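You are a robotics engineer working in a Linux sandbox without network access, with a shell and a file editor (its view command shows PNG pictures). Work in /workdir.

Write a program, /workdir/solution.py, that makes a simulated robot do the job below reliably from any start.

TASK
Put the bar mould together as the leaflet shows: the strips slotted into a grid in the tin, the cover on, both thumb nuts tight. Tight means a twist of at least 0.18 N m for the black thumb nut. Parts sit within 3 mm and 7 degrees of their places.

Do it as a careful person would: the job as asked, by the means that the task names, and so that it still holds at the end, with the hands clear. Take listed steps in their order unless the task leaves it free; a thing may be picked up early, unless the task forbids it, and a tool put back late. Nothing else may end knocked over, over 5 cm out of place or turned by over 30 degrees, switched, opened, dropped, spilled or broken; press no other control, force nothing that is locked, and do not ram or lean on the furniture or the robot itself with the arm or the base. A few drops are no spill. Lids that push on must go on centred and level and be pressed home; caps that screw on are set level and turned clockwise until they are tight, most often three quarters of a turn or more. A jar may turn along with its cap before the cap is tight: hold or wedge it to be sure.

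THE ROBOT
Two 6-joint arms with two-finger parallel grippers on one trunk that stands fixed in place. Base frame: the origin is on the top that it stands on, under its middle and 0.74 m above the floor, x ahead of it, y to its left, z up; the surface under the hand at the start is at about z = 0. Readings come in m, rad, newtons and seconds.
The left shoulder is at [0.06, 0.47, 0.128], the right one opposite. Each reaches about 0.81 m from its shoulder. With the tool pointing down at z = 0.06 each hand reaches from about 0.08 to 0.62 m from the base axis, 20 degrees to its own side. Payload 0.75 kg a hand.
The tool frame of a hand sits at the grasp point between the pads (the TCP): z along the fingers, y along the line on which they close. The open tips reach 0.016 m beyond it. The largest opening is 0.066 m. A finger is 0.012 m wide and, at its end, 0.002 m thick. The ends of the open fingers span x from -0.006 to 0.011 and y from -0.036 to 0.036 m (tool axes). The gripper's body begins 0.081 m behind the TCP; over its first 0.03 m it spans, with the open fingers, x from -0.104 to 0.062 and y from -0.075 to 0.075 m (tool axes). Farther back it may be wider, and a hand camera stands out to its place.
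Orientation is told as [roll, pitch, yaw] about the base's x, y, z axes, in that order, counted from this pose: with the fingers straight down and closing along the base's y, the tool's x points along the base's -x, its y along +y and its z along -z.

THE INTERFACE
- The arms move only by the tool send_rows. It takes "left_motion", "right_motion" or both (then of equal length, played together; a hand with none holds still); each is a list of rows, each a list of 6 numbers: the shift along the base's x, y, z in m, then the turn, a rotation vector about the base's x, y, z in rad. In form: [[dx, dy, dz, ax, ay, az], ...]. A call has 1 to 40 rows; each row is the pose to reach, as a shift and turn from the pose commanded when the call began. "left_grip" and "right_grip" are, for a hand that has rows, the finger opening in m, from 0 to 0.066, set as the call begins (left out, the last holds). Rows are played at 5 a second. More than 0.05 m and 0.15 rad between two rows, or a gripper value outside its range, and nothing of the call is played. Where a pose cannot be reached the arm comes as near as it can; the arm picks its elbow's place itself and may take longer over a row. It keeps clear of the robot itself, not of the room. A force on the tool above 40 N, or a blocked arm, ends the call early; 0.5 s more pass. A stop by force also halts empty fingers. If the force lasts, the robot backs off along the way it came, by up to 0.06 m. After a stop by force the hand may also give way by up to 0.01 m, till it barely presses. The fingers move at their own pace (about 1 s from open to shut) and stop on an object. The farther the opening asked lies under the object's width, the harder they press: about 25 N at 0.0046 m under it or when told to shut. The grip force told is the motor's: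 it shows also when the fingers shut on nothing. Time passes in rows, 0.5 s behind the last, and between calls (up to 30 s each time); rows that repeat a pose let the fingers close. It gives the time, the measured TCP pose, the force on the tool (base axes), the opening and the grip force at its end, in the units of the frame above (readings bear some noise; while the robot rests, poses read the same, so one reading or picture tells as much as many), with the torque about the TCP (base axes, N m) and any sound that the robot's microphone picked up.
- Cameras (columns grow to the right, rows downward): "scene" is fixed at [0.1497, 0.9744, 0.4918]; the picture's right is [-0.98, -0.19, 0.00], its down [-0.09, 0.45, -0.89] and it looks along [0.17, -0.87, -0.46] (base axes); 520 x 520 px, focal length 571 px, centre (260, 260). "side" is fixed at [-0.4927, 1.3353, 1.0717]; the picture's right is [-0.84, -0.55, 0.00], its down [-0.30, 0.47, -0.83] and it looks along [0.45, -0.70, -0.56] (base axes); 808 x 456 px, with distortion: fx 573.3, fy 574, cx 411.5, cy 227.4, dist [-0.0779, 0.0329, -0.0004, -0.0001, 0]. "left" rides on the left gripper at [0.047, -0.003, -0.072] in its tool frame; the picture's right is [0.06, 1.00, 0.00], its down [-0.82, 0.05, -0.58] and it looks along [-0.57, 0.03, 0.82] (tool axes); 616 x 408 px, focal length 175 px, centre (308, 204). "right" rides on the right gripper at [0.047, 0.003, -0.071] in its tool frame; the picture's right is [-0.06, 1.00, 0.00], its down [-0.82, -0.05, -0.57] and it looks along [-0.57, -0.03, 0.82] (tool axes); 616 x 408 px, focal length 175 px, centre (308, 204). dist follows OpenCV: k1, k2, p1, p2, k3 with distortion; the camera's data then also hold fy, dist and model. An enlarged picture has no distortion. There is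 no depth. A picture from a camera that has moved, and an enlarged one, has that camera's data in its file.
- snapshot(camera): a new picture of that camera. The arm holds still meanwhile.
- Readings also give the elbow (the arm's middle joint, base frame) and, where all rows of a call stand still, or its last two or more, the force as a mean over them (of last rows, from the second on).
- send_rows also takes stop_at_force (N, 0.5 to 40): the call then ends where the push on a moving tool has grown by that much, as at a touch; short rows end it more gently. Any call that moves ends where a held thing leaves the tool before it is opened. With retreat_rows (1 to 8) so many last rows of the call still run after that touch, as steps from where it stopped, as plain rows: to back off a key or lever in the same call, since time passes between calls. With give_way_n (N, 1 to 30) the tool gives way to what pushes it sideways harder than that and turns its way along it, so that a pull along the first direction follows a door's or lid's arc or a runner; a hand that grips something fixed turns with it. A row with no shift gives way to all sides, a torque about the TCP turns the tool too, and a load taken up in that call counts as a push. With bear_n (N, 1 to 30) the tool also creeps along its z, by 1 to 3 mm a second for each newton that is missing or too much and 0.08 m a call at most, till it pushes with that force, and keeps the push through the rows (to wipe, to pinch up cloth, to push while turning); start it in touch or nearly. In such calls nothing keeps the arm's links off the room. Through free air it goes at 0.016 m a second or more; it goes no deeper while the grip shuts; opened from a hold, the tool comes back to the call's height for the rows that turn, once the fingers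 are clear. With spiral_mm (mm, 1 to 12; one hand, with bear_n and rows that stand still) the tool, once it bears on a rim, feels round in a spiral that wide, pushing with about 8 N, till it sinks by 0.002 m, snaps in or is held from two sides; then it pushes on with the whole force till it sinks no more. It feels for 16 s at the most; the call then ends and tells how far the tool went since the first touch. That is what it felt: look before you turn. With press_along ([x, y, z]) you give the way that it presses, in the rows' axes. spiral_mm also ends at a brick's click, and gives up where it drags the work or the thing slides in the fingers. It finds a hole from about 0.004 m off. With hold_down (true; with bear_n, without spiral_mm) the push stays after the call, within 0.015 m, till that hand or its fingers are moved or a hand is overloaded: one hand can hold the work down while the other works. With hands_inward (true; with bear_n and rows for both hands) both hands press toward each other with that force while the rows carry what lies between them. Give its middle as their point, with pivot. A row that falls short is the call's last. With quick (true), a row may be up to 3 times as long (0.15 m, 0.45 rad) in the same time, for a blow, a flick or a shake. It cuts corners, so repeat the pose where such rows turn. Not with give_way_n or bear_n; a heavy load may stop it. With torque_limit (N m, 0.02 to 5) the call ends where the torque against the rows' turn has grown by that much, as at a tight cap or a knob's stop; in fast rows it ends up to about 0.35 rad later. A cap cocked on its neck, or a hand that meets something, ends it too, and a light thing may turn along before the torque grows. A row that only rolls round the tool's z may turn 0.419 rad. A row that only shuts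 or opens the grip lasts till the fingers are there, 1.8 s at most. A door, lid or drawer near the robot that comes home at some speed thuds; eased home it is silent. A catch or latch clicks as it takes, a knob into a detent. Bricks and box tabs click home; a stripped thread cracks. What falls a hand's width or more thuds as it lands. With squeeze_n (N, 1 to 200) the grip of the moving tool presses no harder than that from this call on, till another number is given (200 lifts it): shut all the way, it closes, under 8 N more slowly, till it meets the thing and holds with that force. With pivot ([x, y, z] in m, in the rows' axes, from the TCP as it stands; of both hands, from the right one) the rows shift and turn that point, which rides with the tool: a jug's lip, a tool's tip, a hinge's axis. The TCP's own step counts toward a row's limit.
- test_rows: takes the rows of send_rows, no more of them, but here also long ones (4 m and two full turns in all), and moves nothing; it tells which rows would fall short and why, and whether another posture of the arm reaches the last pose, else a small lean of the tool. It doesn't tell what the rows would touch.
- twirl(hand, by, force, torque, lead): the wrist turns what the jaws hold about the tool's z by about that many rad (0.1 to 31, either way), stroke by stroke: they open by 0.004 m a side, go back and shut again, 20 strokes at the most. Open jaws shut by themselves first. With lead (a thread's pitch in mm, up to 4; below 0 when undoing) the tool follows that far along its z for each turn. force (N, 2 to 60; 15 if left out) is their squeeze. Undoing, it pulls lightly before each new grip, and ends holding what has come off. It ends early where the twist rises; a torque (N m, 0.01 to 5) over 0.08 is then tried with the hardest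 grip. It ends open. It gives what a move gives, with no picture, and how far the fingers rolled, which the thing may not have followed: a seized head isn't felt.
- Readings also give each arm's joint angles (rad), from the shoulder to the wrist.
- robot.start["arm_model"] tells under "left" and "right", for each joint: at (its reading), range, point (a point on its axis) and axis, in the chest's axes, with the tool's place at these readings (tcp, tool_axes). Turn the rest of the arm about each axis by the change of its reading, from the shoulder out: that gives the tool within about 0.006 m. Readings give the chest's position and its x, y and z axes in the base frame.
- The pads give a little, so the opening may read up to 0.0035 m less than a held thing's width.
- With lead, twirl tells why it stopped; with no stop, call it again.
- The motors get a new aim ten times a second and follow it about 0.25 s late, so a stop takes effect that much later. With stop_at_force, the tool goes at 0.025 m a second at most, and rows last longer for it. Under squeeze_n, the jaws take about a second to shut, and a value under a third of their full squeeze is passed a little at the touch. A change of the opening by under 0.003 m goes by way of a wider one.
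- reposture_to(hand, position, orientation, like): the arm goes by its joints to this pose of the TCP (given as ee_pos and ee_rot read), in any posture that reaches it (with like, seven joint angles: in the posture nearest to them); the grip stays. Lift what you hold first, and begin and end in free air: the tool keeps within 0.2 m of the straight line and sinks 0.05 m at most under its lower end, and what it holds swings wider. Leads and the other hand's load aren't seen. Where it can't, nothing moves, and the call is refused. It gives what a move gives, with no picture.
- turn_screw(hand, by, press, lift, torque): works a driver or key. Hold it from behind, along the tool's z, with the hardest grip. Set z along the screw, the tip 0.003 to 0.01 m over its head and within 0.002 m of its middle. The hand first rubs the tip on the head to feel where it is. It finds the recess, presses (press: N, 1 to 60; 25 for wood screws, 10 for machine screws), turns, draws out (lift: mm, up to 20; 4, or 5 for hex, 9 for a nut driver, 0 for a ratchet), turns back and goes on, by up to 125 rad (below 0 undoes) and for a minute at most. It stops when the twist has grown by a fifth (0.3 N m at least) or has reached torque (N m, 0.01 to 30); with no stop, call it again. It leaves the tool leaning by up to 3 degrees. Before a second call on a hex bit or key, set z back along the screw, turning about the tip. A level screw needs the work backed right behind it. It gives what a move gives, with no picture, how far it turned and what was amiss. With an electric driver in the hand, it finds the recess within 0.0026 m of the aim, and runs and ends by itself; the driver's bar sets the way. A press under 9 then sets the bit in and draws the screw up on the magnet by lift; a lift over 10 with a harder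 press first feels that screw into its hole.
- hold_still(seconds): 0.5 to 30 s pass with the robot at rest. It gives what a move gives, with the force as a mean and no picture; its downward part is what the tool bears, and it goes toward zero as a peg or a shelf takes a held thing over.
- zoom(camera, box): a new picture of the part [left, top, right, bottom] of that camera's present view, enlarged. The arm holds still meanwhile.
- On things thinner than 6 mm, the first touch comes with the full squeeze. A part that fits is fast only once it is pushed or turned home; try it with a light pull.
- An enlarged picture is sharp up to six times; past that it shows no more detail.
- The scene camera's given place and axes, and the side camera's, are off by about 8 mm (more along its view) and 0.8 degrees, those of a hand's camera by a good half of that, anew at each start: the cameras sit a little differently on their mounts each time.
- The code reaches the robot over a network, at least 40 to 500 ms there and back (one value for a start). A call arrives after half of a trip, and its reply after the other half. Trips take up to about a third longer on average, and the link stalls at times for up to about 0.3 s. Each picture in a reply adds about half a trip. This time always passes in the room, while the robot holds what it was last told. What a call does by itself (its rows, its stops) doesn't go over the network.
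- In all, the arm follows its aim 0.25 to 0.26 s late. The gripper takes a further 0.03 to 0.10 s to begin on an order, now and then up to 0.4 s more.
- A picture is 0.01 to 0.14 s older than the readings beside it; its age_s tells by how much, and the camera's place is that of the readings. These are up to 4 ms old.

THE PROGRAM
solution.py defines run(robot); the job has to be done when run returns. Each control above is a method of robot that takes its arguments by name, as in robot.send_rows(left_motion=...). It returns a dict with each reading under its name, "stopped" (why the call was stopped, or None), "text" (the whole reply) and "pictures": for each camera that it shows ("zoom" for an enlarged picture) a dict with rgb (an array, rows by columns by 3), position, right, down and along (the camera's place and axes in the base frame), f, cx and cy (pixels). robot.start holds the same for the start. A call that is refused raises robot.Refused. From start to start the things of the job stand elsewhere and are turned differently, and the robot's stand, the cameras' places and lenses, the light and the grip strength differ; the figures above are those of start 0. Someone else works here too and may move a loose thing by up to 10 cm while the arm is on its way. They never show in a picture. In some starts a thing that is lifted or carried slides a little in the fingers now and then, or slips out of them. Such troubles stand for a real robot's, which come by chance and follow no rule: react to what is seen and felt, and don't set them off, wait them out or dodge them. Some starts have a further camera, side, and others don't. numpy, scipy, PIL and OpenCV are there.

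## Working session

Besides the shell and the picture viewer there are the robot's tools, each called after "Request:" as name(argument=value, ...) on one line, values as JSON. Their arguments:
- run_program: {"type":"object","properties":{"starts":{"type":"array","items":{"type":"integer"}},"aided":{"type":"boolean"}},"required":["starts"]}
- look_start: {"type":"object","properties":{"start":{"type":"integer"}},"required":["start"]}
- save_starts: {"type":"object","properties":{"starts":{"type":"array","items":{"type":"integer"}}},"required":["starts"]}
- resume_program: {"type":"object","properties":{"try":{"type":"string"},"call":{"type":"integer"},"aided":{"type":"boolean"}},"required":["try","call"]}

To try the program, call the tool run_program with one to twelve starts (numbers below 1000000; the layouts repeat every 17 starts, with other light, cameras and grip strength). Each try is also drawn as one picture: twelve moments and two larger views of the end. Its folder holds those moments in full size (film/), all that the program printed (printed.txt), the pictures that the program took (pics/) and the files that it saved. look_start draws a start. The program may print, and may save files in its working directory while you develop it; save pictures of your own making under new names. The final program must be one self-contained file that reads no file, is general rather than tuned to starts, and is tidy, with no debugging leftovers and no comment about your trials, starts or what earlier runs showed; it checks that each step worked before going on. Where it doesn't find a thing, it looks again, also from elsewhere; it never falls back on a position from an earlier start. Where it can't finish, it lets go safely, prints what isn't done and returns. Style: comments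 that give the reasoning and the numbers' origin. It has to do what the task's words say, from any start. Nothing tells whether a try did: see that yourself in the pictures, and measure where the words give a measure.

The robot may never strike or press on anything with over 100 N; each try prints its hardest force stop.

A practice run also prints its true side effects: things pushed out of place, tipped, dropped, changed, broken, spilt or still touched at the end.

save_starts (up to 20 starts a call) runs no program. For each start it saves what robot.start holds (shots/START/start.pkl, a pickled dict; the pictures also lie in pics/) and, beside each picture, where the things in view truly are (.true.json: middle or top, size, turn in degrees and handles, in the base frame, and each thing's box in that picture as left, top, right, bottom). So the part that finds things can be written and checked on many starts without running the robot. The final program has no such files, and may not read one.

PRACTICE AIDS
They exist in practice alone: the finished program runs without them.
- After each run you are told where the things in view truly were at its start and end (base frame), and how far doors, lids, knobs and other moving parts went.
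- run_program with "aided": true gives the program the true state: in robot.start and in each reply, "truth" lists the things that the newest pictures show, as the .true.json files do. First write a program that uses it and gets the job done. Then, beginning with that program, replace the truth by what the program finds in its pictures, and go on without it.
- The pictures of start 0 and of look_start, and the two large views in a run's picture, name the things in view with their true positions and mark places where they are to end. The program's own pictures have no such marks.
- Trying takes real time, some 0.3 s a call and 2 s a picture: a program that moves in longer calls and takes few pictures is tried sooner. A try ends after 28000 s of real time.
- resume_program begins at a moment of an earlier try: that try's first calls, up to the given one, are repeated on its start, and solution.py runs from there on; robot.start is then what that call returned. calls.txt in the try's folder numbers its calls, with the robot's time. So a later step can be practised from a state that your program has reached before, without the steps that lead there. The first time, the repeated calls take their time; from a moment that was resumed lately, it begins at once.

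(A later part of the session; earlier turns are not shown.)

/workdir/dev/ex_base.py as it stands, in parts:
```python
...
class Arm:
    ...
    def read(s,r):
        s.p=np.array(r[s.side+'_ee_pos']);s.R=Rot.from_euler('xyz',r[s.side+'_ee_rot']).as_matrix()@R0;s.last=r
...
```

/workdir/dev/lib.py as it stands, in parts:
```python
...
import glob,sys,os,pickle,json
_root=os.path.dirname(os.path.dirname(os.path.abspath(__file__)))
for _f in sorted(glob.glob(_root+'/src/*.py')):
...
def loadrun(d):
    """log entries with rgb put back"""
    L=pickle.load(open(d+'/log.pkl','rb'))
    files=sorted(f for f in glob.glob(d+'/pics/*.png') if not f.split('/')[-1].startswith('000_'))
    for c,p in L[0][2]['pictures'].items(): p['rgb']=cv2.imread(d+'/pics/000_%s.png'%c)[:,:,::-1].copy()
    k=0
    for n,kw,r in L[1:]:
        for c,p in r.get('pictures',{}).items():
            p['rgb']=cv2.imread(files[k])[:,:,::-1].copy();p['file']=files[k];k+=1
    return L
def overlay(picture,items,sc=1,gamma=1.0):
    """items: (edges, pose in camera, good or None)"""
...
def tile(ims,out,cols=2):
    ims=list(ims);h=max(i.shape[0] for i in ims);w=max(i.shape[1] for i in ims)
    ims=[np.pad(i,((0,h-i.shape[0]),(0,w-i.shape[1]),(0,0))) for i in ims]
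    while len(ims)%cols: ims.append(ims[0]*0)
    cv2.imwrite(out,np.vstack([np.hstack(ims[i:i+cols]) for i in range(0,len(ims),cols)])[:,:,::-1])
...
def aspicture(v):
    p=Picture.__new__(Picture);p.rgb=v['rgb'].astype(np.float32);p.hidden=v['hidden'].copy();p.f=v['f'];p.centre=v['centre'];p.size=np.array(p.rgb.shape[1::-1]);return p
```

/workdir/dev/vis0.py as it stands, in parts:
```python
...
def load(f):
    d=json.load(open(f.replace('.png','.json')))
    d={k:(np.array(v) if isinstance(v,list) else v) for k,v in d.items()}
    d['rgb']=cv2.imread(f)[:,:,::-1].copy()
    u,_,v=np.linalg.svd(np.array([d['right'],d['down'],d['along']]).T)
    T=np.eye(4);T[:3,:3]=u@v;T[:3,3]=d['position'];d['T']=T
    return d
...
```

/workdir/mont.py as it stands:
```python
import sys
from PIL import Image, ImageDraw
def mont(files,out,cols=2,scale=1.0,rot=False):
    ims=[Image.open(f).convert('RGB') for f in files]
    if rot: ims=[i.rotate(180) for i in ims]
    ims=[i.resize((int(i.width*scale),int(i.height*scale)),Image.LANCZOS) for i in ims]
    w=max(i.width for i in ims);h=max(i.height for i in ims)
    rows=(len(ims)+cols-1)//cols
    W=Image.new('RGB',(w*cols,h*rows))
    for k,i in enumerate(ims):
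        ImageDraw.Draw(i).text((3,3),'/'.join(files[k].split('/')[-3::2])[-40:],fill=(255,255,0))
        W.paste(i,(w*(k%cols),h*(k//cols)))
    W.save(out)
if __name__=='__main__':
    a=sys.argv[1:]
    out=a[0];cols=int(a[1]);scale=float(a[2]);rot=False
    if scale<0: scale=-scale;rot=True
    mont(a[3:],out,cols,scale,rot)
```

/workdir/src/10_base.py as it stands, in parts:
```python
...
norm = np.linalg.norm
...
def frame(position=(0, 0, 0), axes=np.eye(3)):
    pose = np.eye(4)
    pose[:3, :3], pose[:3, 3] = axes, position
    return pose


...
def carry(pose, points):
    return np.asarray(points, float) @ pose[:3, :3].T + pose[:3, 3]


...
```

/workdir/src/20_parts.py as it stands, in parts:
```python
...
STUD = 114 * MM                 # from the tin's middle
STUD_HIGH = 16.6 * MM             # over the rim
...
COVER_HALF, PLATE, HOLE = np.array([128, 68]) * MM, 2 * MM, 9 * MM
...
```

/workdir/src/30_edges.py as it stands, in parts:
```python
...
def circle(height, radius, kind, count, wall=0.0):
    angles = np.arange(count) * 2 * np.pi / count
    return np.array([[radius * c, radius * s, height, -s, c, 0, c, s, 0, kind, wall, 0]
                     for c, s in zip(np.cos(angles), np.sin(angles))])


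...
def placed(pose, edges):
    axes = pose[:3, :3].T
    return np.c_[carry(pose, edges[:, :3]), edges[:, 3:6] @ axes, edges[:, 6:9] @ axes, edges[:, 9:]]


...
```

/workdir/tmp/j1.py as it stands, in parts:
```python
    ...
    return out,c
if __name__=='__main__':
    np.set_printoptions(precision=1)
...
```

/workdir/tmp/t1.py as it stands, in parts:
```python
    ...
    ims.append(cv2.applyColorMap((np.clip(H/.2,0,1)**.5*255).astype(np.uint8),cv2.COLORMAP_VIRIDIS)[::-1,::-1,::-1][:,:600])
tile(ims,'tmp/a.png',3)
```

```bash
cd /workdir; for s in 143 146 147 150; do echo == $s; grep -E 'note (held|seated)' runs/022_start$s/trace.txt | awk '{print $3,$5,$0}' | sed -E 's/^(held|seated) ([0-9]).*TRUE-B/\1 \2/' | awk '{k=$1 $2; if(k!=l){printf "\n%s",$0} else {$1="";$2="";printf " |%s",$0}; l=k}' | sed -E 's/yaw//g; s/tilt/t/g; s/ +/ /g' | cut -c1-170 | grep held; done | head -80; awk '/CHECKPOINT strip_5/{p=1} /CHECKPOINT strip_6/{p=0} p' runs/022_start141/trace.txt | cut -c1-200
```

```text
== 143
held 1 [-3.5 5.6 0.5] 1.0 t 1/0.4 | [-0.9 6.6 0.5] 1.1 t 0/0.2 | [-1.6 5.1 0.6] 0.6 t 0/0.3
held 2 [-3.5 3.6 0.1] -0.5 t 0/0.4 | [-4.2 4. 0.7] 0.0 t 0/0.0 | [-3.8 4.1 0.4] 0.1 t 0/0.3
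held 3 [-4.3 1.5 -0.3] -0.6 t 0/0.3 | [-7.8 0.8 0.7] -0.2 t 0/0.3 | [-11.2 -3.1 -0. ] -1.0 t 0/0.2
held 4 [-5.2 -1.6 0.9] -0.8 t 0/0.4 | [-12.8 -2.5 1.1] -1.0 t 0/0.2 | [-13.6 -3.8 0.9] -0.9 t 0/0.2
held 5 [-5.7 -2.6 0.4] -1.2 t 0/0.2 | [-12.5 -2.5 1.5] -1.2 t 0/0.1 | [-12.3 -2.7 1.2] -1.1 t 0/0.4
held 6 [-5.4 -3.6 -0.3] -1.0 t 0/0.0 | [-11.6 -3.3 1.4] -1.2 t 0/0.3 | [-11.7 -3.3 0.3] -1.4 t 0/0.2
held 7 [-5.1 -4.3 0.2] -1.0 t 0/0.4 | [-10.5 -3.2 0.7] -1.3 t 1/0.6 | [-10.4 -2.9 1.2] -1.1 t 0/0.1
held 8 [-5.1 -5.7 -0.2] -1.6 t 1/1.1 | [-10.1 -2.5 1. ] -0.6 t 0/0.3 | [-10.7 -3.2 1.3] -1.1 t 0/0.4
== 146
held 1 [ 6.5 -0.2 -0.1] -0.1 t 0/0.2 | [ 6.1 -1.4 -0.1] -0.2 t 0/0.2 | [ 5. -2.5 0. ] -0.5 t 0/0.1
held 2 [ 8.1 -1.5 0.7] -0.2 t 0/0.4 | [ 5.9 -2.5 1.2] -0.6 t 0/0.2 | [ 4.8 -3.1 1.1] -0.2 t 0/0.4
held 3 [ 7.7 -3.7 0.4] -0.8 t 1/0.1 | [ 4.6 -5.3 1. ] -0.8 t 1/0.2 | [ 3.9 -5.4 0.3] -1.6 t 1/0.3
held 4 [ 8.4 -4. 0. ] -0.8 t 0/0.2 | [ 3.8 -5.7 -0.6] -0.4 t 0/0.1 | [ 3.1 -6.3 -0.4] -1.1 t 1/0.3
held 5 [ 8.4 -3. 0.4] -0.8 t 0/0.0 | [ 5.3 -5. 0.7] -0.3 t 0/0.5 | [ 5.5 -3.7 0.3] -0.7 t 0/0.3
held 6 [ 7.6 -0.6 -0.7] -0.2 t 1/0.5 | [ 7.9 -2.1 0. ] 0.4 t 0/0.3 | [ 9.6 -1. -0.2] -0.1 t 0/0.2
held 7 [7.5 0. 0.6] 0.1 t 1/0.5 | [ 7.8 -0.8 0.5] 0.4 t 0/0.3 | [ 8.2 -0.8 0.7] 0.4 t 0/0.2
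held 8 [ 7.9 1.4 -0.3] -0.1 t 1/0.5 | [ 9.4 -0.4 -0.5] 0.5 t 0/0.2 | [ 9.1 -0.9 -0.1] 0.4 t 0/0.4
== 147
held 1 [-0.1 -1.3 0.7] -0.0 t 0/0.5 | [-0.9 -2.1 -0.1] -0.0 t 0/0.1 | [-1.3 -1.9 -0.2] 0.0 t 0/0.1
held 2 [-0.2 -0.3 0.2] -0.6 t 1/0.5 | [-0. 0.3 -0.4] -0.5 t 1/0.0 | [ 0.9 -0.1 0.2] 0.2 t 1/0.2
held 3 [0.7 0.5 0.6] -0.6 t 0/0.7 | [ 0.7 0.8 -0.2] -0.0 t 1/0.0 | [0.2 0.7 0.6] 0.3 t 1/0.2
held 4 [-0.5 2.2 -0.3] 0.2 t 1/0.4 | [2.4 0.5 0.6] 0.8 t 0/0.2 | [ 3.1 1.9 -0.6] 0.8 t 1/0.2
held 5 [-0.5 4.2 0.3] 0.9 t 0/0.2 | [1.6 2.5 0.4] 0.6 t 0/0.2 | [1.3 2.9 0.5] 0.6 t 0/0.2
held 6 [-0. 3.4 0.5] 0.5 t 0/0.7 | [1.1 2.4 0. ] 0.4 t 0/0.3 | [1.1 2.1 0.5] 0.8 t 0/0.1
held 7 [-0.6 3.7 0.2] 0.8 t 1/0.6 | [ 0.5 2.4 -0. ] 0.5 t 1/0.8 | [0.6 1.6 0.8] 0.4 t 0/0.2
held 8 [-0.5 3.4 1. ] 0.3 t 1/0.7 | [1. 2. 0.2] 0.6 t 0/0.4 | [1. 1.9 0.5] 0.5 t 0/0.4
== 150
held 1 [-3.4 -3.9 0.2] -0.6 t 0/0.5 | [-4.5 -1.5 0.2] -0.5 t 0/0.1 | [-7.5 -4.4 -0.1] -0.8 t 0/0.1
held 2 [-3.5 -5.8 -0.3] -1.1 t 0/0.5 | [-10.2 -8.7 0.2] -1.1 t 1/0.3 | [-10.1 -7.2 -0.3] -1.2 t 1/0.2
held 3 [-3.2 -7.1 0.5] -1.7 t 1/0.7 | [-9.8 -8.9 0.8] -1.3 t 1/0.7 | [-10.1 -8.8 0.5] -1.3 t 1/0.2
held 4 [-2.8 -9.1 0.7] -1.3 t 1/0.6 | [-9.3 -8. 0.6] -1.1 t 0/0.2 | [-10.9 -8.6 0.9] -1.3 t 0/0.3
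held 5 [-2.9 -9.3 -0.5] -1.4 t 1/0.7 | [-7.7 -7.8 -1.4] -1.4 t 0/0.3 | [-6.9 -7.3 -1.2] -1.2 t 0/0.1
held 6 [-3.2 -8.7 0.4] -0.7 t 0/0.4 | [-6.7 -6.4 -0.8] -1.2 t 0/0.4 | [-6.1 -6.9 -1.1] -0.9 t 0/0.2
held 7 [-2.4 -9.6 0.4] -0.7 t 0/0.6 | [-5.7 -6.7 -1.4] -1.0 t 0/0.2 | [-5.9 -6.1 -1.7] -0.8 t 0/0.2
held 8 [ -2.7 -10.3 0.1] -1.3 t 0/0.5 | [-4.8 -6.5 -1. ] -0.7 t 0/0.3 | [-4.8 -6.6 -1.3] -1.1 t 0/0.1
#167 CHECKPOINT strip_5
#167 >>> plan strip 5 clock 226.6
#168 can -> True
#169 can -> True
#169 plan -> ((array([12.5, -0. ,  4.5]), 0), np.float64(0.0), (array([-32.,   0.,  -1.]), 90))
#169 >>> pick strip 5 clock 226.6
#170 go l [390.1  407.83 123.56] off [ 0.86 -1.59  3.56 -3.62  2.3   1.38] F [9.8, -2.9, -0.4] w 0.0203
#171 see l strip 5 OK 42/42 cr 2/2  tw [-0.4  0.  -0.   0.  -0.   0.7] st [-0.3  0.  -0.   0.  -0.   0.6] TRUE-B [-4.9  5.  -0. ] yaw 0.8 tilt 0/0.1
#172 go l [390.07 407.44  66.54] off [-0.83 -0.07 -1.17 -2.9   5.61 -2.52] F [2.3, -0.7, 4.7] w 0.0203
#173 see l strip 5 OK 42/42 cr 2/2  tw [-0.2 -0.1  0.4 -0.2  1.  -0.5] st [-0.5 -0.   0.1 -0.   0.4  0.2] TRUE-B [-5.   5.1 -0.2] yaw 0.8 tilt 0/0.1
#174 go l [390.19 407.36  38.71] off [-0.46  1.2  -1.   -2.19  3.95  0.27] F [2.1, -1.4, 3.5] w 0.0203
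#175 see l strip 5 OK 36/36 cr 1/1  tw [ 0.1  0.1 -0.  -0.   0.  -0.5] st [-0.4  0.   0.1 -0.   0.4 -0.2] TRUE-B [-5.   5.1 -0.2] yaw 0.8 tilt 0/0.1
#176 grip l 0 w 0.0013 32.7
#177 go l [389.7  409.94  64.73] off [ 0.37  0.48 -2.01  3.9   1.83 -2.5 ] F [0.1, 0.0, -6.8] w 0.0013
#178 go l [390.07 410.42 125.  ] off [ 0.83  0.07  0.51  0.43  0.45 -0.05] F [-0.1, 1.2, -5.3] w 0.0013
#179 note held strip 5 TRUE-B [ -4.5   9.5 -10.9] yaw 1.8 tilt 25/0.6
#179 see l the tin NO 0/14   tw [ 0.  0. -0.  0. -0. -0.] st [-13.1  -5.4   0.1  -1.9  -0.8  39.6] 
#179 >>> lower strip 5 clock 242.9
#180 go l [353.28  98.78 125.  ] off [-1.58  1.95  1.5  -2.06  6.07  2.01] F [-7.5, 9.7, -2.7] w 0.0013
#181 go l [353.28  98.78 100.55] off [ 0.73 -1.64  2.16 -7.29 -2.11  3.67] F [1.8, -1.6, 3.7] w 0.0013
#182 note held strip 5 TRUE-B [ -5.9   4.3 -11.3] yaw 1.5 tilt 25/0.5
#182 see l the tin OK 122/128   tw [ 0.1 -0.3  0.1 -0.5  0.2  1. ] st [-13.1  -5.5   0.1  -2.   -0.8  40.1] TRUE-B [-1.9  4.3 -0.1] yaw 0.7 tilt 0/0.1
#183 go l [353.45  98.85  95.55] off [-1.2   0.27 -0.85  6.    0.69 -4.56] F [1.0, -1.3, 3.6] w 0.0013
#184 go l [352.02  97.69  87.58] off [-0.25 -1.12 -0.91  0.57 -5.31  1.22] F [2.9, -2.7, 5.7] w 0.0013
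#185 go l [353.45  98.85  78.55] off [ 1.25 -1.76  1.79 -2.94 -6.86 -1.32] F [1.0, -1.4, 6.7] w 0.0013
#186 go l [352.02  97.69  87.58] off [-1.34  0.9  -6.23  9.07  9.56 -1.75] F [-0.5, 0.3, -6.0] w 0.0013
#187 go l [353.45  98.85  75.55] off [-0.18 -0.22  1.82 -2.28 -0.03 -0.01] F [3.4, -5.1, 6.0] w 0.0013
#188 note held strip 5 TRUE-B [-3.2  3.7 -8.8] yaw 0.7 tilt 17/0.2
#188 see l the tin OK 91/92   tw [ 0.2  0.1 -0.2 -0.6 -0.4  0. ] st [-13.1  -5.5   0.1  -2.   -0.8  39.8] TRUE-B [-1.8  4.4 -0.1] yaw 0.7 tilt 0/0.1
#189 go l [353.36  98.8   64.55] off [-0.12 -0.73  0.94  0.31  0.1   1.9 ] F [0.5, -0.8, 8.0] w 0.0013
#190 go l [353.36  98.8   52.55] off [-0.83 -0.21 -0.37  0.76  1.23 -0.93] F [1.8, -2.5, 4.7] w 0.0013
#191 go l [353.36  98.8   40.55] off [-0.71 -0.85  4.85 -2.13 -0.14 -1.12] F [0.7, -1.6, 16.1] w 0.0013
#191 >>> let_go strip 5 the tin clock 262.2
#192 grip l 0.012 w 0.0125 0.2
#193 go l [352.74  99.38  67.68] off [-2.14  2.98 -7.1  13.87  9.8  -2.16] F [0.0, -0.9, -6.2] w 0.0125
#194 go l [350.59 102.37 110.58] off [ 0.82 -1.08  1.2  -0.82 -1.07 -0.48] F [0.4, 0.4, -5.3] w 0.0125
#195 see l the tin OK 126/137   tw [-0.2 -0.1  0.1  0.3  1.1  0.7] st [-13.2  -5.6   0.1  -1.9  -0.8  40.4] TRUE-B [-1.9  4.5 -0.1] yaw 0.7 tilt 0/0.1
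#195 note seated strip 5 TRUE-B [-1.5  3.5 -0.1] yaw 0.7 tilt 1/0.1
#195 see l strip 5 OK 42/42 cr 2/2  tw [-0.6  1.  -0.6 -0.1 -3.7  4.4] st [-0.6  0.9 -0.6 -0.  -3.5  4.2] TRUE-B [-2.   4.4  0.5] yaw 0.4 tilt 1/0.1
#196 go l [369.77 142.56 124.47] off [ 0.65 -3.82  2.92 -5.91 -7.5  -1.79] F [9.8, -10.4, 1.2] w 0.0656
#197 see l the tin OK 183/196   tw [ 0.1  0.3 -0.2  2.1  0.3 -1.1] st [-13.3  -5.6   0.1  -1.9  -0.7  40.3] TRUE-B [-1.9  4.5 -0.1] yaw 0.7 tilt 0/0.1
#197 note aside strip 5 TRUE-B [-2.   4.5  0.5] yaw 0.4 tilt 1/0.1
#197 see l strip 5 OK 33/42 cr 2/2  tw [ 0.1  0.  -0.1 -0.   2.2 -0.7] st [-0.5  1.  -0.6 -0.  -1.6  4. ] TRUE-B [-2.   4.5  0.6] yaw 0.5 tilt 1/0.0
```

```bash
cd /workdir; awk '/CHECKPOINT the_cover/{p=1} p' runs/022_start146/trace.txt | grep -E '^#(29[0-9]|30[0-9])' | cut -c1-200; echo; awk '/CHECKPOINT strip_4/{p=1} p' runs/022_start136/trace.txt | cut -c1-200
```

```text
#290 see l the cover OK 87/114  HELD tw [-2.9  0.2  0.1 -1.2 -3.8  1.2] st [-2.9  0.2  0.1 -1.2 -3.9  1.2] TRUE-B [11.7 -0.   1.1] yaw 0.2 tilt 1/0.9
#290 see l the tin NO 19/35   tw [-0.4 -0.6 -1.9  0.8 -3.1 -0.4] st [ 8.7 10.5  0.1 -2.6  1.  -4.9] 
#290 >>> lower the cover clock 445.0
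#291 go l [258.   113.62 126.9 ] off [2.66 0.35 4.54 0.85 0.68 8.55] F [6.5, -12.0, -2.0] w 0.0156
#292 go l [249.22 265.79 125.  ] off [ 0.94  1.01  3.21  0.03  5.35 -1.28] F [7.3, -4.8, -1.5] w 0.0156
#292 go l [249.22 265.79 125.  ] off [ 0.94  1.01  3.21  0.03  5.35 -1.28] F [7.3, -4.8, -1.5] w 0.0156
#293 go l [249.22 265.79 115.74] off [ 0.56  0.75  0.4  -6.66  1.43 -4.95] F [0.6, -0.2, 2.8] w 0.0156
#294 see l the cover OK 65/114  HELD tw [ 0.  -0.1  0.1  5.4 -2.1  0.6] st [-2.8  0.1  0.1  4.1 -6.   1.7] TRUE-B [ 8.1 -3.5 -0.2] yaw 0.5 tilt 0/0.7
#294 see l the tin NO 29/35   tw [-0.1 -0.1  0.2 -0.3  0.8  0.7] st [ 8.7 10.5  0.1 -2.6  1.  -4.9] TRUE-B [ 8.5  0.3 -0.1] yaw 0.3 tilt 0/0.2
#295 go l [309.43 235.77 110.67] off [-1.32  0.9  -1.21 -0.21  0.51 -0.21] F [-6.7, 3.1, -2.1] w 0.0156
#296 go l [306.76 233.28 102.45] off [ 2.28 -1.18  1.47 -3.28 -6.02  3.57] F [0.3, 0.3, 1.6] w 0.0156
#297 go l [309.43 235.77  93.67] off [-0.16 -0.59 -0.51  2.65 -3.4  -8.99] F [0.3, -1.5, 3.1] w 0.0156
#298 go l [306.76 233.28 102.45] off [-0.24  0.16 -1.67 -1.94  5.52  5.75] F [0.8, -0.6, -9.6] w 0.0156
#299 go l [309.43 235.77  90.67] off [ 1.1   0.23 -0.12  0.19  4.29  4.18] F [0.4, -0.9, 2.5] w 0.0156
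#300 go l [306.76 233.28 102.45] off [ 0.33  0.13 -0.76  1.38  1.2   1.59] F [1.4, -0.9, -9.5] w 0.0156
#301 go l [309.43 235.77  90.67] off [ 0.33 -0.04  0.85  2.22  0.02 -0.69] F [0.7, -1.7, 2.8] w 0.0156
#302 see l the cover OK 80/114  HELD tw [ 0.  -0.1 -0.1 -1.7  0.6 -2.8] st [-2.8  0.   0.   2.5 -5.4 -0.8] TRUE-B [ 8.3 -2.7 -0.5] yaw 0.5 tilt 0/0.1
#302 see l the tin NO 0/0   tw [0. 0. 0. 0. 0. 0.] st [ 8.7 10.5  0.1 -2.6  1.  -4.9] TRUE-B [ 8.5  0.3 -0.1] yaw 0.3 tilt 0/0.2
#303 go l [309.48 235.82  82.17] off [  1.93  -2.2    5.47 -12.28  -8.25   2.1 ] F [0.2, 1.3, 14.6] w 0.0156
#303 TROUBLE the cover does not go in
#303 >>> back_off clock 469.5
#304 go l [311.41 233.62 125.  ] off [-0.67  0.99 -1.24 -0.66  7.29  6.86] F [-0.3, -0.2, -9.0] w 0.0156
#305 go l [300.   423.18 250.  ] off [ 0.97 -1.03  1.71  4.75 -5.58  1.1 ] F [1.2, -0.6, -8.3] w 0.0156

#125 CHECKPOINT strip_4
#125 >>> plan strip 4 clock 189.8
#126 can -> True
#127 can -> True
#127 plan -> ((array([12.5, -0. ,  4.5]), 0), np.float64(0.0), (array([-64.,   0.,  -1.]), 90))
#127 >>> pick strip 4 clock 189.8
#128 go l [355.23 469.04 123.27] off [  1.68  -2.56   2.51  -9.09 -16.51   0.61] F [8.6, -0.4, 1.1] w 0.0196
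#129 see l strip 4 OK 42/42 cr 2/2  tw [-0.6  0.5 -0.2  0.2 -0.3  0.7] st [-0.5  0.3 -0.1  0.  -0.1  0.6] TRUE-B [-6.1 -5.9  0.3] yaw -1.0 tilt 0/0.1
#130 go l [354.9  468.39  66.2 ] off [  1.87   0.55   3.63  -4.49 -14.25  -2.86] F [1.1, 0.1, 3.6] w 0.0196
#131 see l strip 4 OK 42/42 cr 2/2  tw [-0.1 -0.2  0.1 -0.   0.2 -0.3] st [-0.6  0.2 -0.   0.  -0.   0.4] TRUE-B [-6.2 -5.7  0.3] yaw -0.9 tilt 0/0.1
#132 go l [355.04 468.23  38.24] off [-0.2   1.65 -0.69  0.98  2.02  8.19] F [2.1, -0.8, 3.7] w 0.0196
#133 see l strip 4 OK 38/38 cr 1/1  tw [-0.1  0.1 -0.  -0.  -0.  -0.2] st [-0.7  0.3 -0.   0.  -0.   0.3] TRUE-B [-6.2 -5.7  0.3] yaw -0.9 tilt 0/0.1
#134 grip l 0 w 0.0015 26.4
#135 STOPPED send_rows stopped in row 5 (left hand): the held thing left the tool; the commanded pose is now the measured one
#135 TROUBLE stopped in row 5 (left hand): the held thing left the tool; the commanded pose is now the measured one
#135 >>> back_off clock 203.8
#136 go l [354.47 469.93 125.  ] off [-2.72  0.21 -5.94  1.48 10.54  4.04] F [1.5, 0.0, -5.4] w 0.0001
#137 go l [300.   423.18 250.  ] off [ -0.88   0.54   1.15 -10.42  -1.25   2.05] F [0.5, 0.6, -5.2] w 0.0001
```

```bash
cd /workdir; cat > tmp/n1.py <<'E'
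exec(open('dev/lib.py').read().replace("os.path.dirname(os.path.dirname(os.path.abspath(__file__)))","'/workdir'"))
def notes(s):
    d='runs/022_start%d'%s;L=loadrun(d);N=pickle.load(open(d+'/notes.pkl','rb'))
    for n in N:
        n['rgb']=L[n['call']][2]['pictures']['zoom']['rgb'];n['hidden']=cv2.imdecode(n['hidden'],0)
    return N
if __name__=='__main__':
    N=notes(141)
    ims=[n['rgb'] for n in N if n['what']=='held' and n['name'] in('strip 5','strip 6','strip 2')]
    print(ims[0].shape,N[0]['f'])
    tile([i[:,150:-150] for i in ims],'tmp/a.png',5)
E
python3 tmp/n1.py
```

```text
(408, 616, 3) 237.8
```

View /workdir/tmp/a.png

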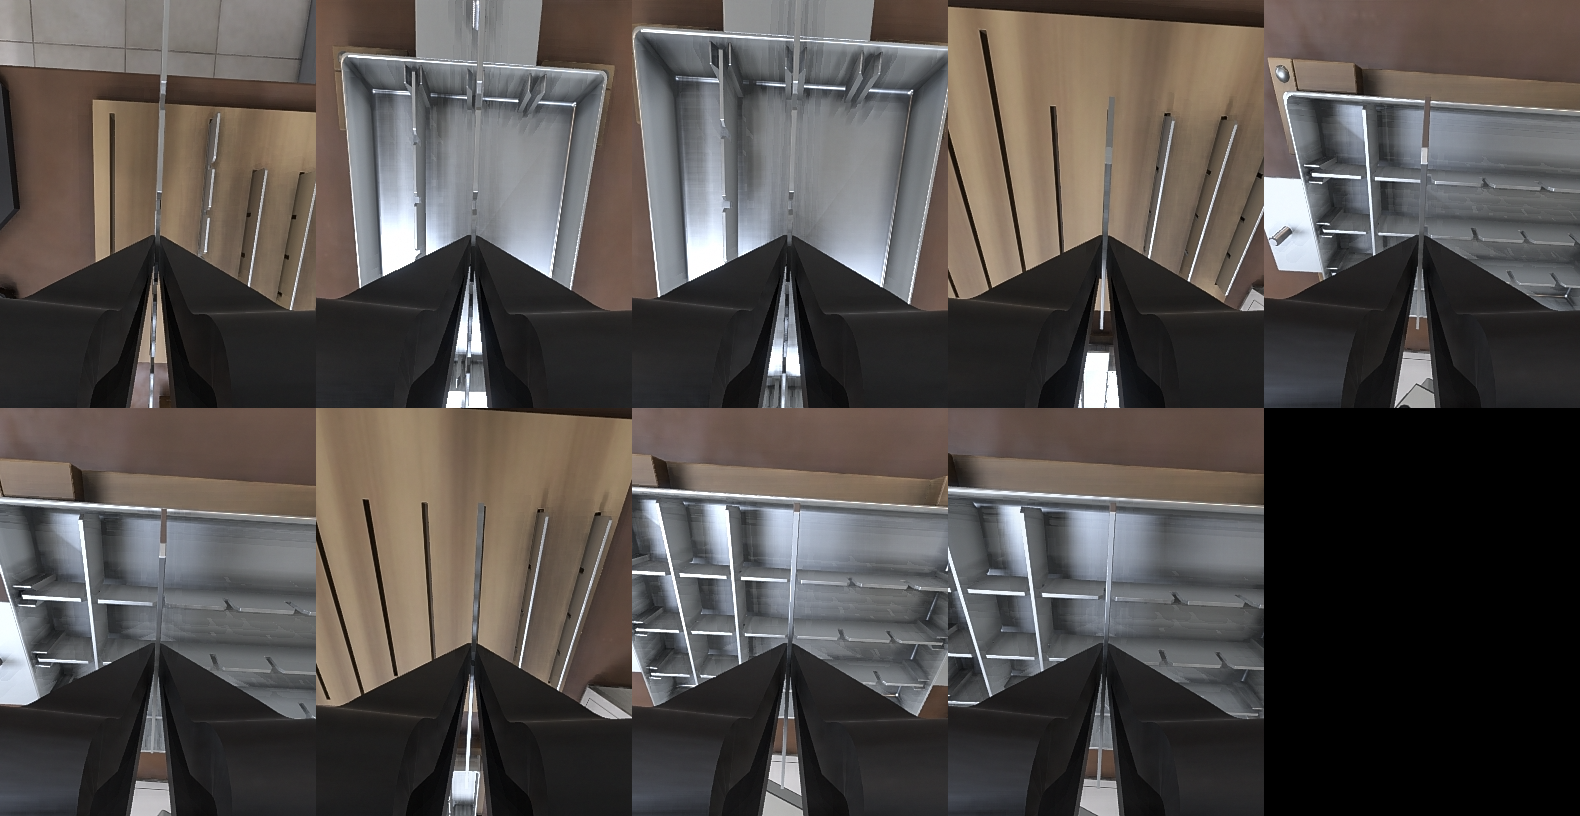

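```bash
cd /workdir; python3 mont.py tmp/a.png 2 1.2 runs/022_start146/ov0286.jpg runs/022_start146/ov0290.jpg runs/022_start146/ov0294.jpg runs/022_start146/ov0302.jpg; for s in 137 139 141 143 147 150; do echo == $s;  awk '/CHECKPOINT the_cover/{p=1} p' runs/022_start$s/trace.txt | grep -E 'HELD|plan ->|TROUBLE|grip l 0 |grip r 0 ' | cut -c1-200; done
```

```text
== 137
#279 plan -> None
#286 plan -> ((array([-3.5,  0. , 30.5]), 0), np.float64(0.0), (array([160.,   0.,   2.]), -97))
#290 TROUBLE the cover is not where it was
#294 plan -> None
#301 plan -> ((array([-3.5,  0. , 30.5]), 0), np.float64(0.0), (array([160.,   0.,   2.]), -97))
#308 grip r 0 w 0.0154 29.5
#311 see r the cover OK 104/107  HELD tw [ 0.  -0.1 -0.1 -8.3 -2.6  0.9] st [ 0.  -0.1 -0.1 -7.9 -2.5  0.7] TRUE-B [ 3.8 -0.1  0.7] yaw 0.2 tilt 1/1.3
#314 see r the cover OK 106/107  HELD tw [-0.   0.  -0.   0.9  1.5 -1.4] st [ 0.  -0.1 -0.1 -7.1 -1.  -0.6] TRUE-B [ 5.2 -0.2 -0.1] yaw 0.3 tilt 1/0.6
#320 see r the cover OK 107/107  HELD tw [-0.  -0.   0.   0.5 -0.1 -0.1] st [ 0.  -0.1 -0.1 -6.6 -1.1 -0.7] TRUE-B [ 5.9 -0.1  0.8] yaw 0.6 tilt 0/0.2
#332 plan -> ((array([-3.5,  0. , 30.5]), 0), np.float64(0.0), (array([0., 0., 2.]), 0))
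#339 grip l 0 w 0.0154 28.8
#342 see l the cover OK 90/101  HELD tw [ 0.1 -0.1 -0.4 -4.8  2.   3.3] st [ 0.1 -0.1 -0.4 -4.7  2.   3.2] TRUE-B [ 4.5  0.8 -0.6] yaw 0.6 tilt 1/1.2
#345 see l the cover OK 70/100  HELD tw [ 0.   0.  -0.   1.9 -0.3 -1.8] st [ 0.1 -0.  -0.5 -2.8  1.7  1.5] TRUE-B [3.3 2.2 0.6] yaw 0.2 tilt 1/0.8
#357 see l the cover OK 93/100  HELD tw [-0.  -0.   0.1 -1.   0.8  0.9] st [ 0.1 -0.1 -0.4 -3.8  2.5  2.3] TRUE-B [3.8 2.4 0.1] yaw -0.0 tilt 0/0.1
#372 TROUBLE the cover does not sit in its place
== 139
#307 plan -> None
#314 plan -> ((array([-3.5,  0. , 30.5]), 0), np.float64(0.0), (array([160., -20.,   2.]), -104))
#321 grip r 0 w 0.0157 33.1
#324 see r the cover OK 99/102  HELD tw [-0.2 -0.1 -0.2 -6.7 -2.6  1.4] st [-0.2 -0.1 -0.2 -6.4 -2.6  1.2] TRUE-B [-6.8 -5.6  0.8] yaw -0.7 tilt 0/0.6
#327 see r the cover OK 94/102  HELD tw [ 0.2 -0.   0.   0.2  2.6 -0.8] st [ 0.1 -0.1 -0.2 -6.1 -0.   0.5] TRUE-B [-4.8 -5.9  2. ] yaw 0.1 tilt 1/0.5
#333 see r the cover OK 102/102  HELD tw [ 0.  -0.   0.   0.2 -0.  -0.2] st [ 0.1 -0.1 -0.2 -5.9 -0.1  0.3] TRUE-B [-5.2 -6.1  2.3] yaw -0.7 tilt 0/0.2
#345 plan -> ((array([-3.5,  0. , 30.5]), 0), np.float64(0.0), (array([0., 0., 2.]), 0))
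#352 grip l 0 w 0.0154 32.7
#355 see l the cover OK 80/98  HELD tw [ 0.1 -0.1 -0.1 -4.3  1.4  1.8] st [ 0.1 -0.1 -0.1 -4.2  1.4  1.7] TRUE-B [-4.9 -3.6  0.3] yaw -0.3 tilt 1/1.2
#358 see l the cover OK 68/99  HELD tw [-0.3  0.2 -0.4  8.  10.3  1.2] st [-0.2  0.1 -0.5  3.  10.8  2.8] TRUE-B [-3.5 -4.1  0.7] yaw -0.6 tilt 1/1.5
#364 see l the cover OK 90/98  HELD tw [ 0.2 -0.2  0.5 -4.8 -9.  -3.2] st [ 0.1 -0.1 -0.  -1.8  1.8 -0.3] TRUE-B [-4.4 -4.2 -0.2] yaw -0.3 tilt 1/0.8
#379 TROUBLE the cover does not sit in its place
== 141
#313 plan -> None
#320 plan -> ((array([ 3.5,  0. , 30.5]), 180), np.float64(0.0), (array([200., -60.,   2.]), 156))
#327 grip r 0 w 0.0154 33.0
#330 see r the cover OK 103/107  HELD tw [  0.1  -0.2   0.2 -11.5   3.1  -3.7] st [  0.1  -0.2   0.2 -11.    3.1  -3.3] TRUE-B [0.5 0.1 0.5] yaw 0.4 tilt 0/0.4
#333 see r the cover OK 95/107  HELD tw [-0.  -0.   0.  -0.1  0.6 -0.5] st [  0.   -0.2   0.2 -11.1   3.7  -3.8] TRUE-B [-0.8  0.9  1.2] yaw 0.5 tilt 0/0.3
#339 see r the cover OK 100/107  HELD tw [ 0.  -0.   0.  -0.1 -0.4 -0.2] st [  0.   -0.2   0.2 -11.2   3.3  -3.9] TRUE-B [-1.3  0.9  1.7] yaw 0.7 tilt 0/0.4
#351 plan -> ((array([-3.5,  0. , 30.5]), 0), np.float64(0.0), (array([0., 0., 2.]), 0))
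#358 grip l 0 w 0.0153 33.5
#361 see l the cover OK 100/105  HELD tw [ 0.1 -0.  -0.3  0.6 -1.7  2.8] st [ 0.1 -0.  -0.3  0.7 -1.7  2.7] TRUE-B [-0.5  1.4  1. ] yaw 0.6 tilt 1/1.7
#364 see l the cover OK 75/106  HELD tw [-0.   0.  -0.2  2.9 -2.4 -3.3] st [ 0.1  0.  -0.5  3.4 -4.  -0.3] TRUE-B [-2.3  4.1  0.2] yaw 0.5 tilt 1/0.1
#376 see l the cover OK 102/105  HELD tw [-0.  -0.   0.2 -2.5  2.1  1.9] st [ 0.1  0.  -0.3  0.9 -1.9  1.4] TRUE-B [-2.7  4.8  0.1] yaw 0.2 tilt 0/0.3
#391 TROUBLE the cover does not sit in its place
== 143
#311 plan -> None
#318 plan -> ((array([ 3.5,  0. , 30.5]), 180), np.float64(0.0), (array([160.,   0.,   2.]), 73))
#325 grip r 0 w 0.0154 32.6
#328 see r the cover OK 103/105  HELD tw [ 0.4  0.1 -0.   1.7  0.   2.3] st [ 0.4  0.1 -0.   1.5  0.1  2.1] TRUE-B [-7.2 -0.5  1. ] yaw 0.2 tilt 1/1.3
#331 see r the cover OK 80/105  HELD tw [-0.1 -0.   0.   0.2  3.  -3.6] st [ 0.3  0.  -0.   1.7  2.9 -1.1] TRUE-B [-9.8 -0.   1.4] yaw -0.4 tilt 2/1.1
#337 see r the cover OK 104/104  HELD tw [ 0.1  0.  -0.  -0.7 -3.6  2.6] st [ 0.4  0.1 -0.   1.  -0.7  1.3] TRUE-B [-9.7  0.3  1.1] yaw -0.4 tilt 0/0.2
#353 plan -> ((array([-3.5,  0. , 30.5]), 0), np.float64(0.0), (array([0., 0., 2.]), 0))
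#360 grip l 0 w 0.0157 32.6
#363 see l the cover OK 93/102  HELD tw [ 0.1 -0.1 -0.3 -1.3 -3.2  3. ] st [ 0.1 -0.1 -0.3 -1.2 -3.1  2.9] TRUE-B [-6.4  3.6  1.3] yaw -0.2 tilt 1/1.0
#366 see l the cover OK 72/103  HELD tw [ 0.   0.1 -0.1  4.4 -1.4 -4.9] st [ 0.1 -0.  -0.4  3.  -4.5 -1.6] TRUE-B [-5.5  1.6  1. ] yaw 0.1 tilt 1/0.8
#376 see l the cover OK 95/103  HELD tw [-0.  -0.1  0.2 -2.8  1.9  2.2] st [ 0.1 -0.1 -0.2  0.2 -2.6  0.4] TRUE-B [-5.9  1.6  0.1] yaw -0.6 tilt 1/0.3
#391 TROUBLE the cover does not sit in its place
== 147
#321 TROUBLE the cover was not found
#323 plan -> None
#330 plan -> ((array([ 3.5,  0. , 30.5]), 180), np.float64(0.0), (array([200.,   0.,   2.]), 1))
#337 grip r 0 w 0.0154 32.7
#340 see r the cover OK 95/105  HELD tw [0.1 0.1 0.2 2.  1.9 4. ] st [0.1 0.1 0.2 1.5 1.9 3.6] TRUE-B [-3.2 -2.2  0.6] yaw -0.7 tilt 1/1.5
#343 see r the cover OK 101/103  HELD tw [ 0.5 -0.  -0.2  0.4  4.8 -0.3] st [ 0.7  0.1 -0.   1.9  6.7  3.3] TRUE-B [-3.7 -2.8  0.3] yaw 0.1 tilt 1/0.6
#349 see r the cover OK 84/103  HELD tw [ 0.   0.1 -0.2  2.6  2.   1.7] st [ 0.7  0.1 -0.2  4.5  8.7  4.8] TRUE-B [-3.7 -3.3 -0.1] yaw -0.1 tilt 1/0.6
#361 plan -> ((array([ 3.5,  0. , 30.5]), 180), np.float64(0.0), (array([0., 0., 2.]), 180))
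#368 grip l 0 w 0.0155 33.4
#371 see l the cover OK 82/104  HELD tw [ 0.1 -0.1 -0.1 -4.8 11.8  2. ] st [ 0.1 -0.1 -0.1 -4.8 11.6  1.9] TRUE-B [-3.9 -1.   0.2] yaw -0.9 tilt 1/1.2
#374 see l the cover OK 67/105  HELD tw [ 0.2 -0.  -0.2 -4.6 -3.7 -7.9] st [ 0.3 -0.1 -0.3 -8.9  7.3 -5.3] TRUE-B [-0.8 -1.   0.5] yaw -0.6 tilt 1/0.4
#380 see l the cover OK 99/105  HELD tw [-0.   0.1  0.2  2.4 -1.7  1.8] st [ 0.3 -0.  -0.1 -6.6  5.7 -3.6] TRUE-B [-1.5 -1.3 -0.3] yaw -0.3 tilt 0/0.4
#395 TROUBLE the cover does not sit in its place
== 150
#291 plan -> ((array([-3.5,  0. , 30.5]), 180), np.float64(0.42), (array([0., 0., 2.]), 180))
#298 grip l 0 w 0.0155 27.0
#301 see l the cover OK 75/108  HELD tw [ -0.1  -0.1  -0.2 -12.2   5.7  -3.5] st [ -0.1  -0.1  -0.2 -12.    5.6  -3.4] TRUE-B [-0.9 -1.4  0.3] yaw 0.7 tilt 1/1.0
#304 see l the cover OK 78/106  HELD tw [-1.3  0.4  1.6 18.2  3.8 -3.2] st [-1.4  0.3  1.5  6.1  9.3 -6.4] TRUE-B [-0.9 -1.1 -1.7] yaw 0.5 tilt 1/1.2
#312 see l the cover OK 79/109  HELD tw [  1.7  -0.5  -1.7 -19.   -9.8   4.6] st [  0.1  -0.1  -0.1 -10.8   0.6  -2.2] TRUE-B [-0.3 -0.4 -0.1] yaw 0.9 tilt 1/1.2
#317 see l the cover OK 81/109  HELD tw [ 0.4 -0.1 -0.3 -4.4 -3.6  0.6] st [  0.5  -0.2  -0.4 -14.8  -2.7  -1.6] TRUE-B [-0.7  0.1  1. ] yaw 0.1 tilt 0/0.5
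#332 TROUBLE the cover does not sit in its place
```

View /workdir/tmp/a.png

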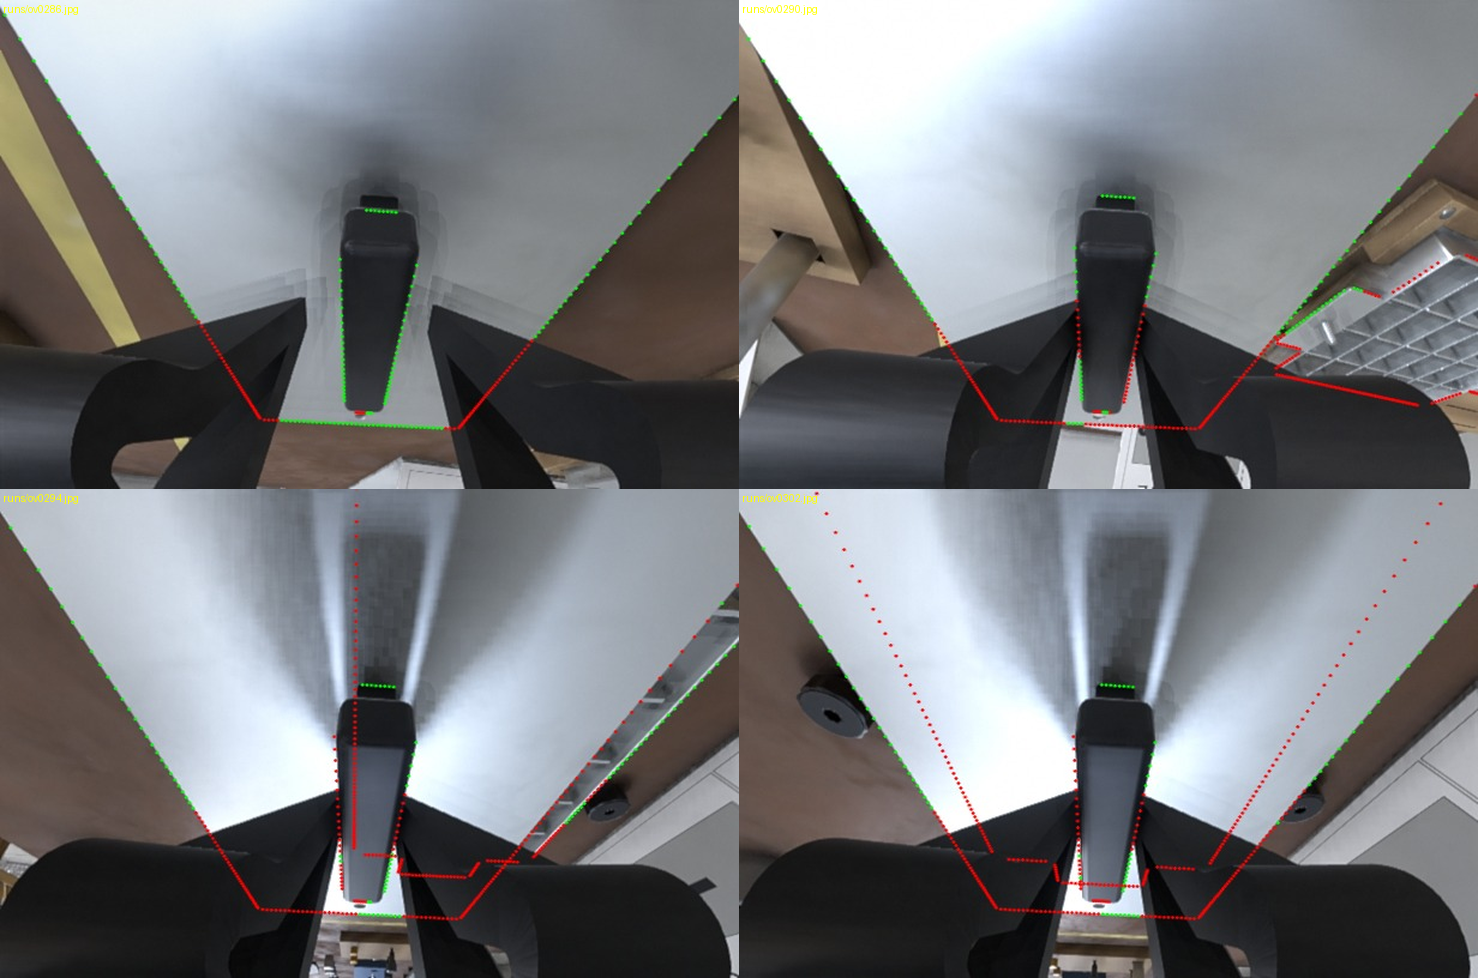

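```bash
cd /workdir; cat > tmp/n2.py <<'E'
__name__='x';exec(open('tmp/n1.py').read())
ims=[]
for s in (137,139,141,143,147,150):
    for n in notes(s):
        if n['what']=='stud':
            p=aspicture(n);T=n['tin'];C=n['rel']
            sg=1 if norm(carry(T,[STUD,0,0]))<norm(carry(T,[-STUD,0,0])) else -1
            E=placed(frame([sg*STUD,0,0]),np.vstack([circle(STUD_HIGH,.002,0,12),circle(PLATE,.003,0,12)]))
            sg=1 if norm(carry(C,[STUD,0,0]))<norm(carry(C,[-STUD,0,0])) else -1
            H=placed(frame([sg*STUD,0,0]),circle(0,HOLE/2,0,12))
            im=overlay(p,[(E,T,np.ones(24,bool)),(H,C,None)]);ims.append(im[54:354,158:458])
tile(ims,'tmp/a.png',4)
E
python3 tmp/n2.py
```

```text
(no output)
```

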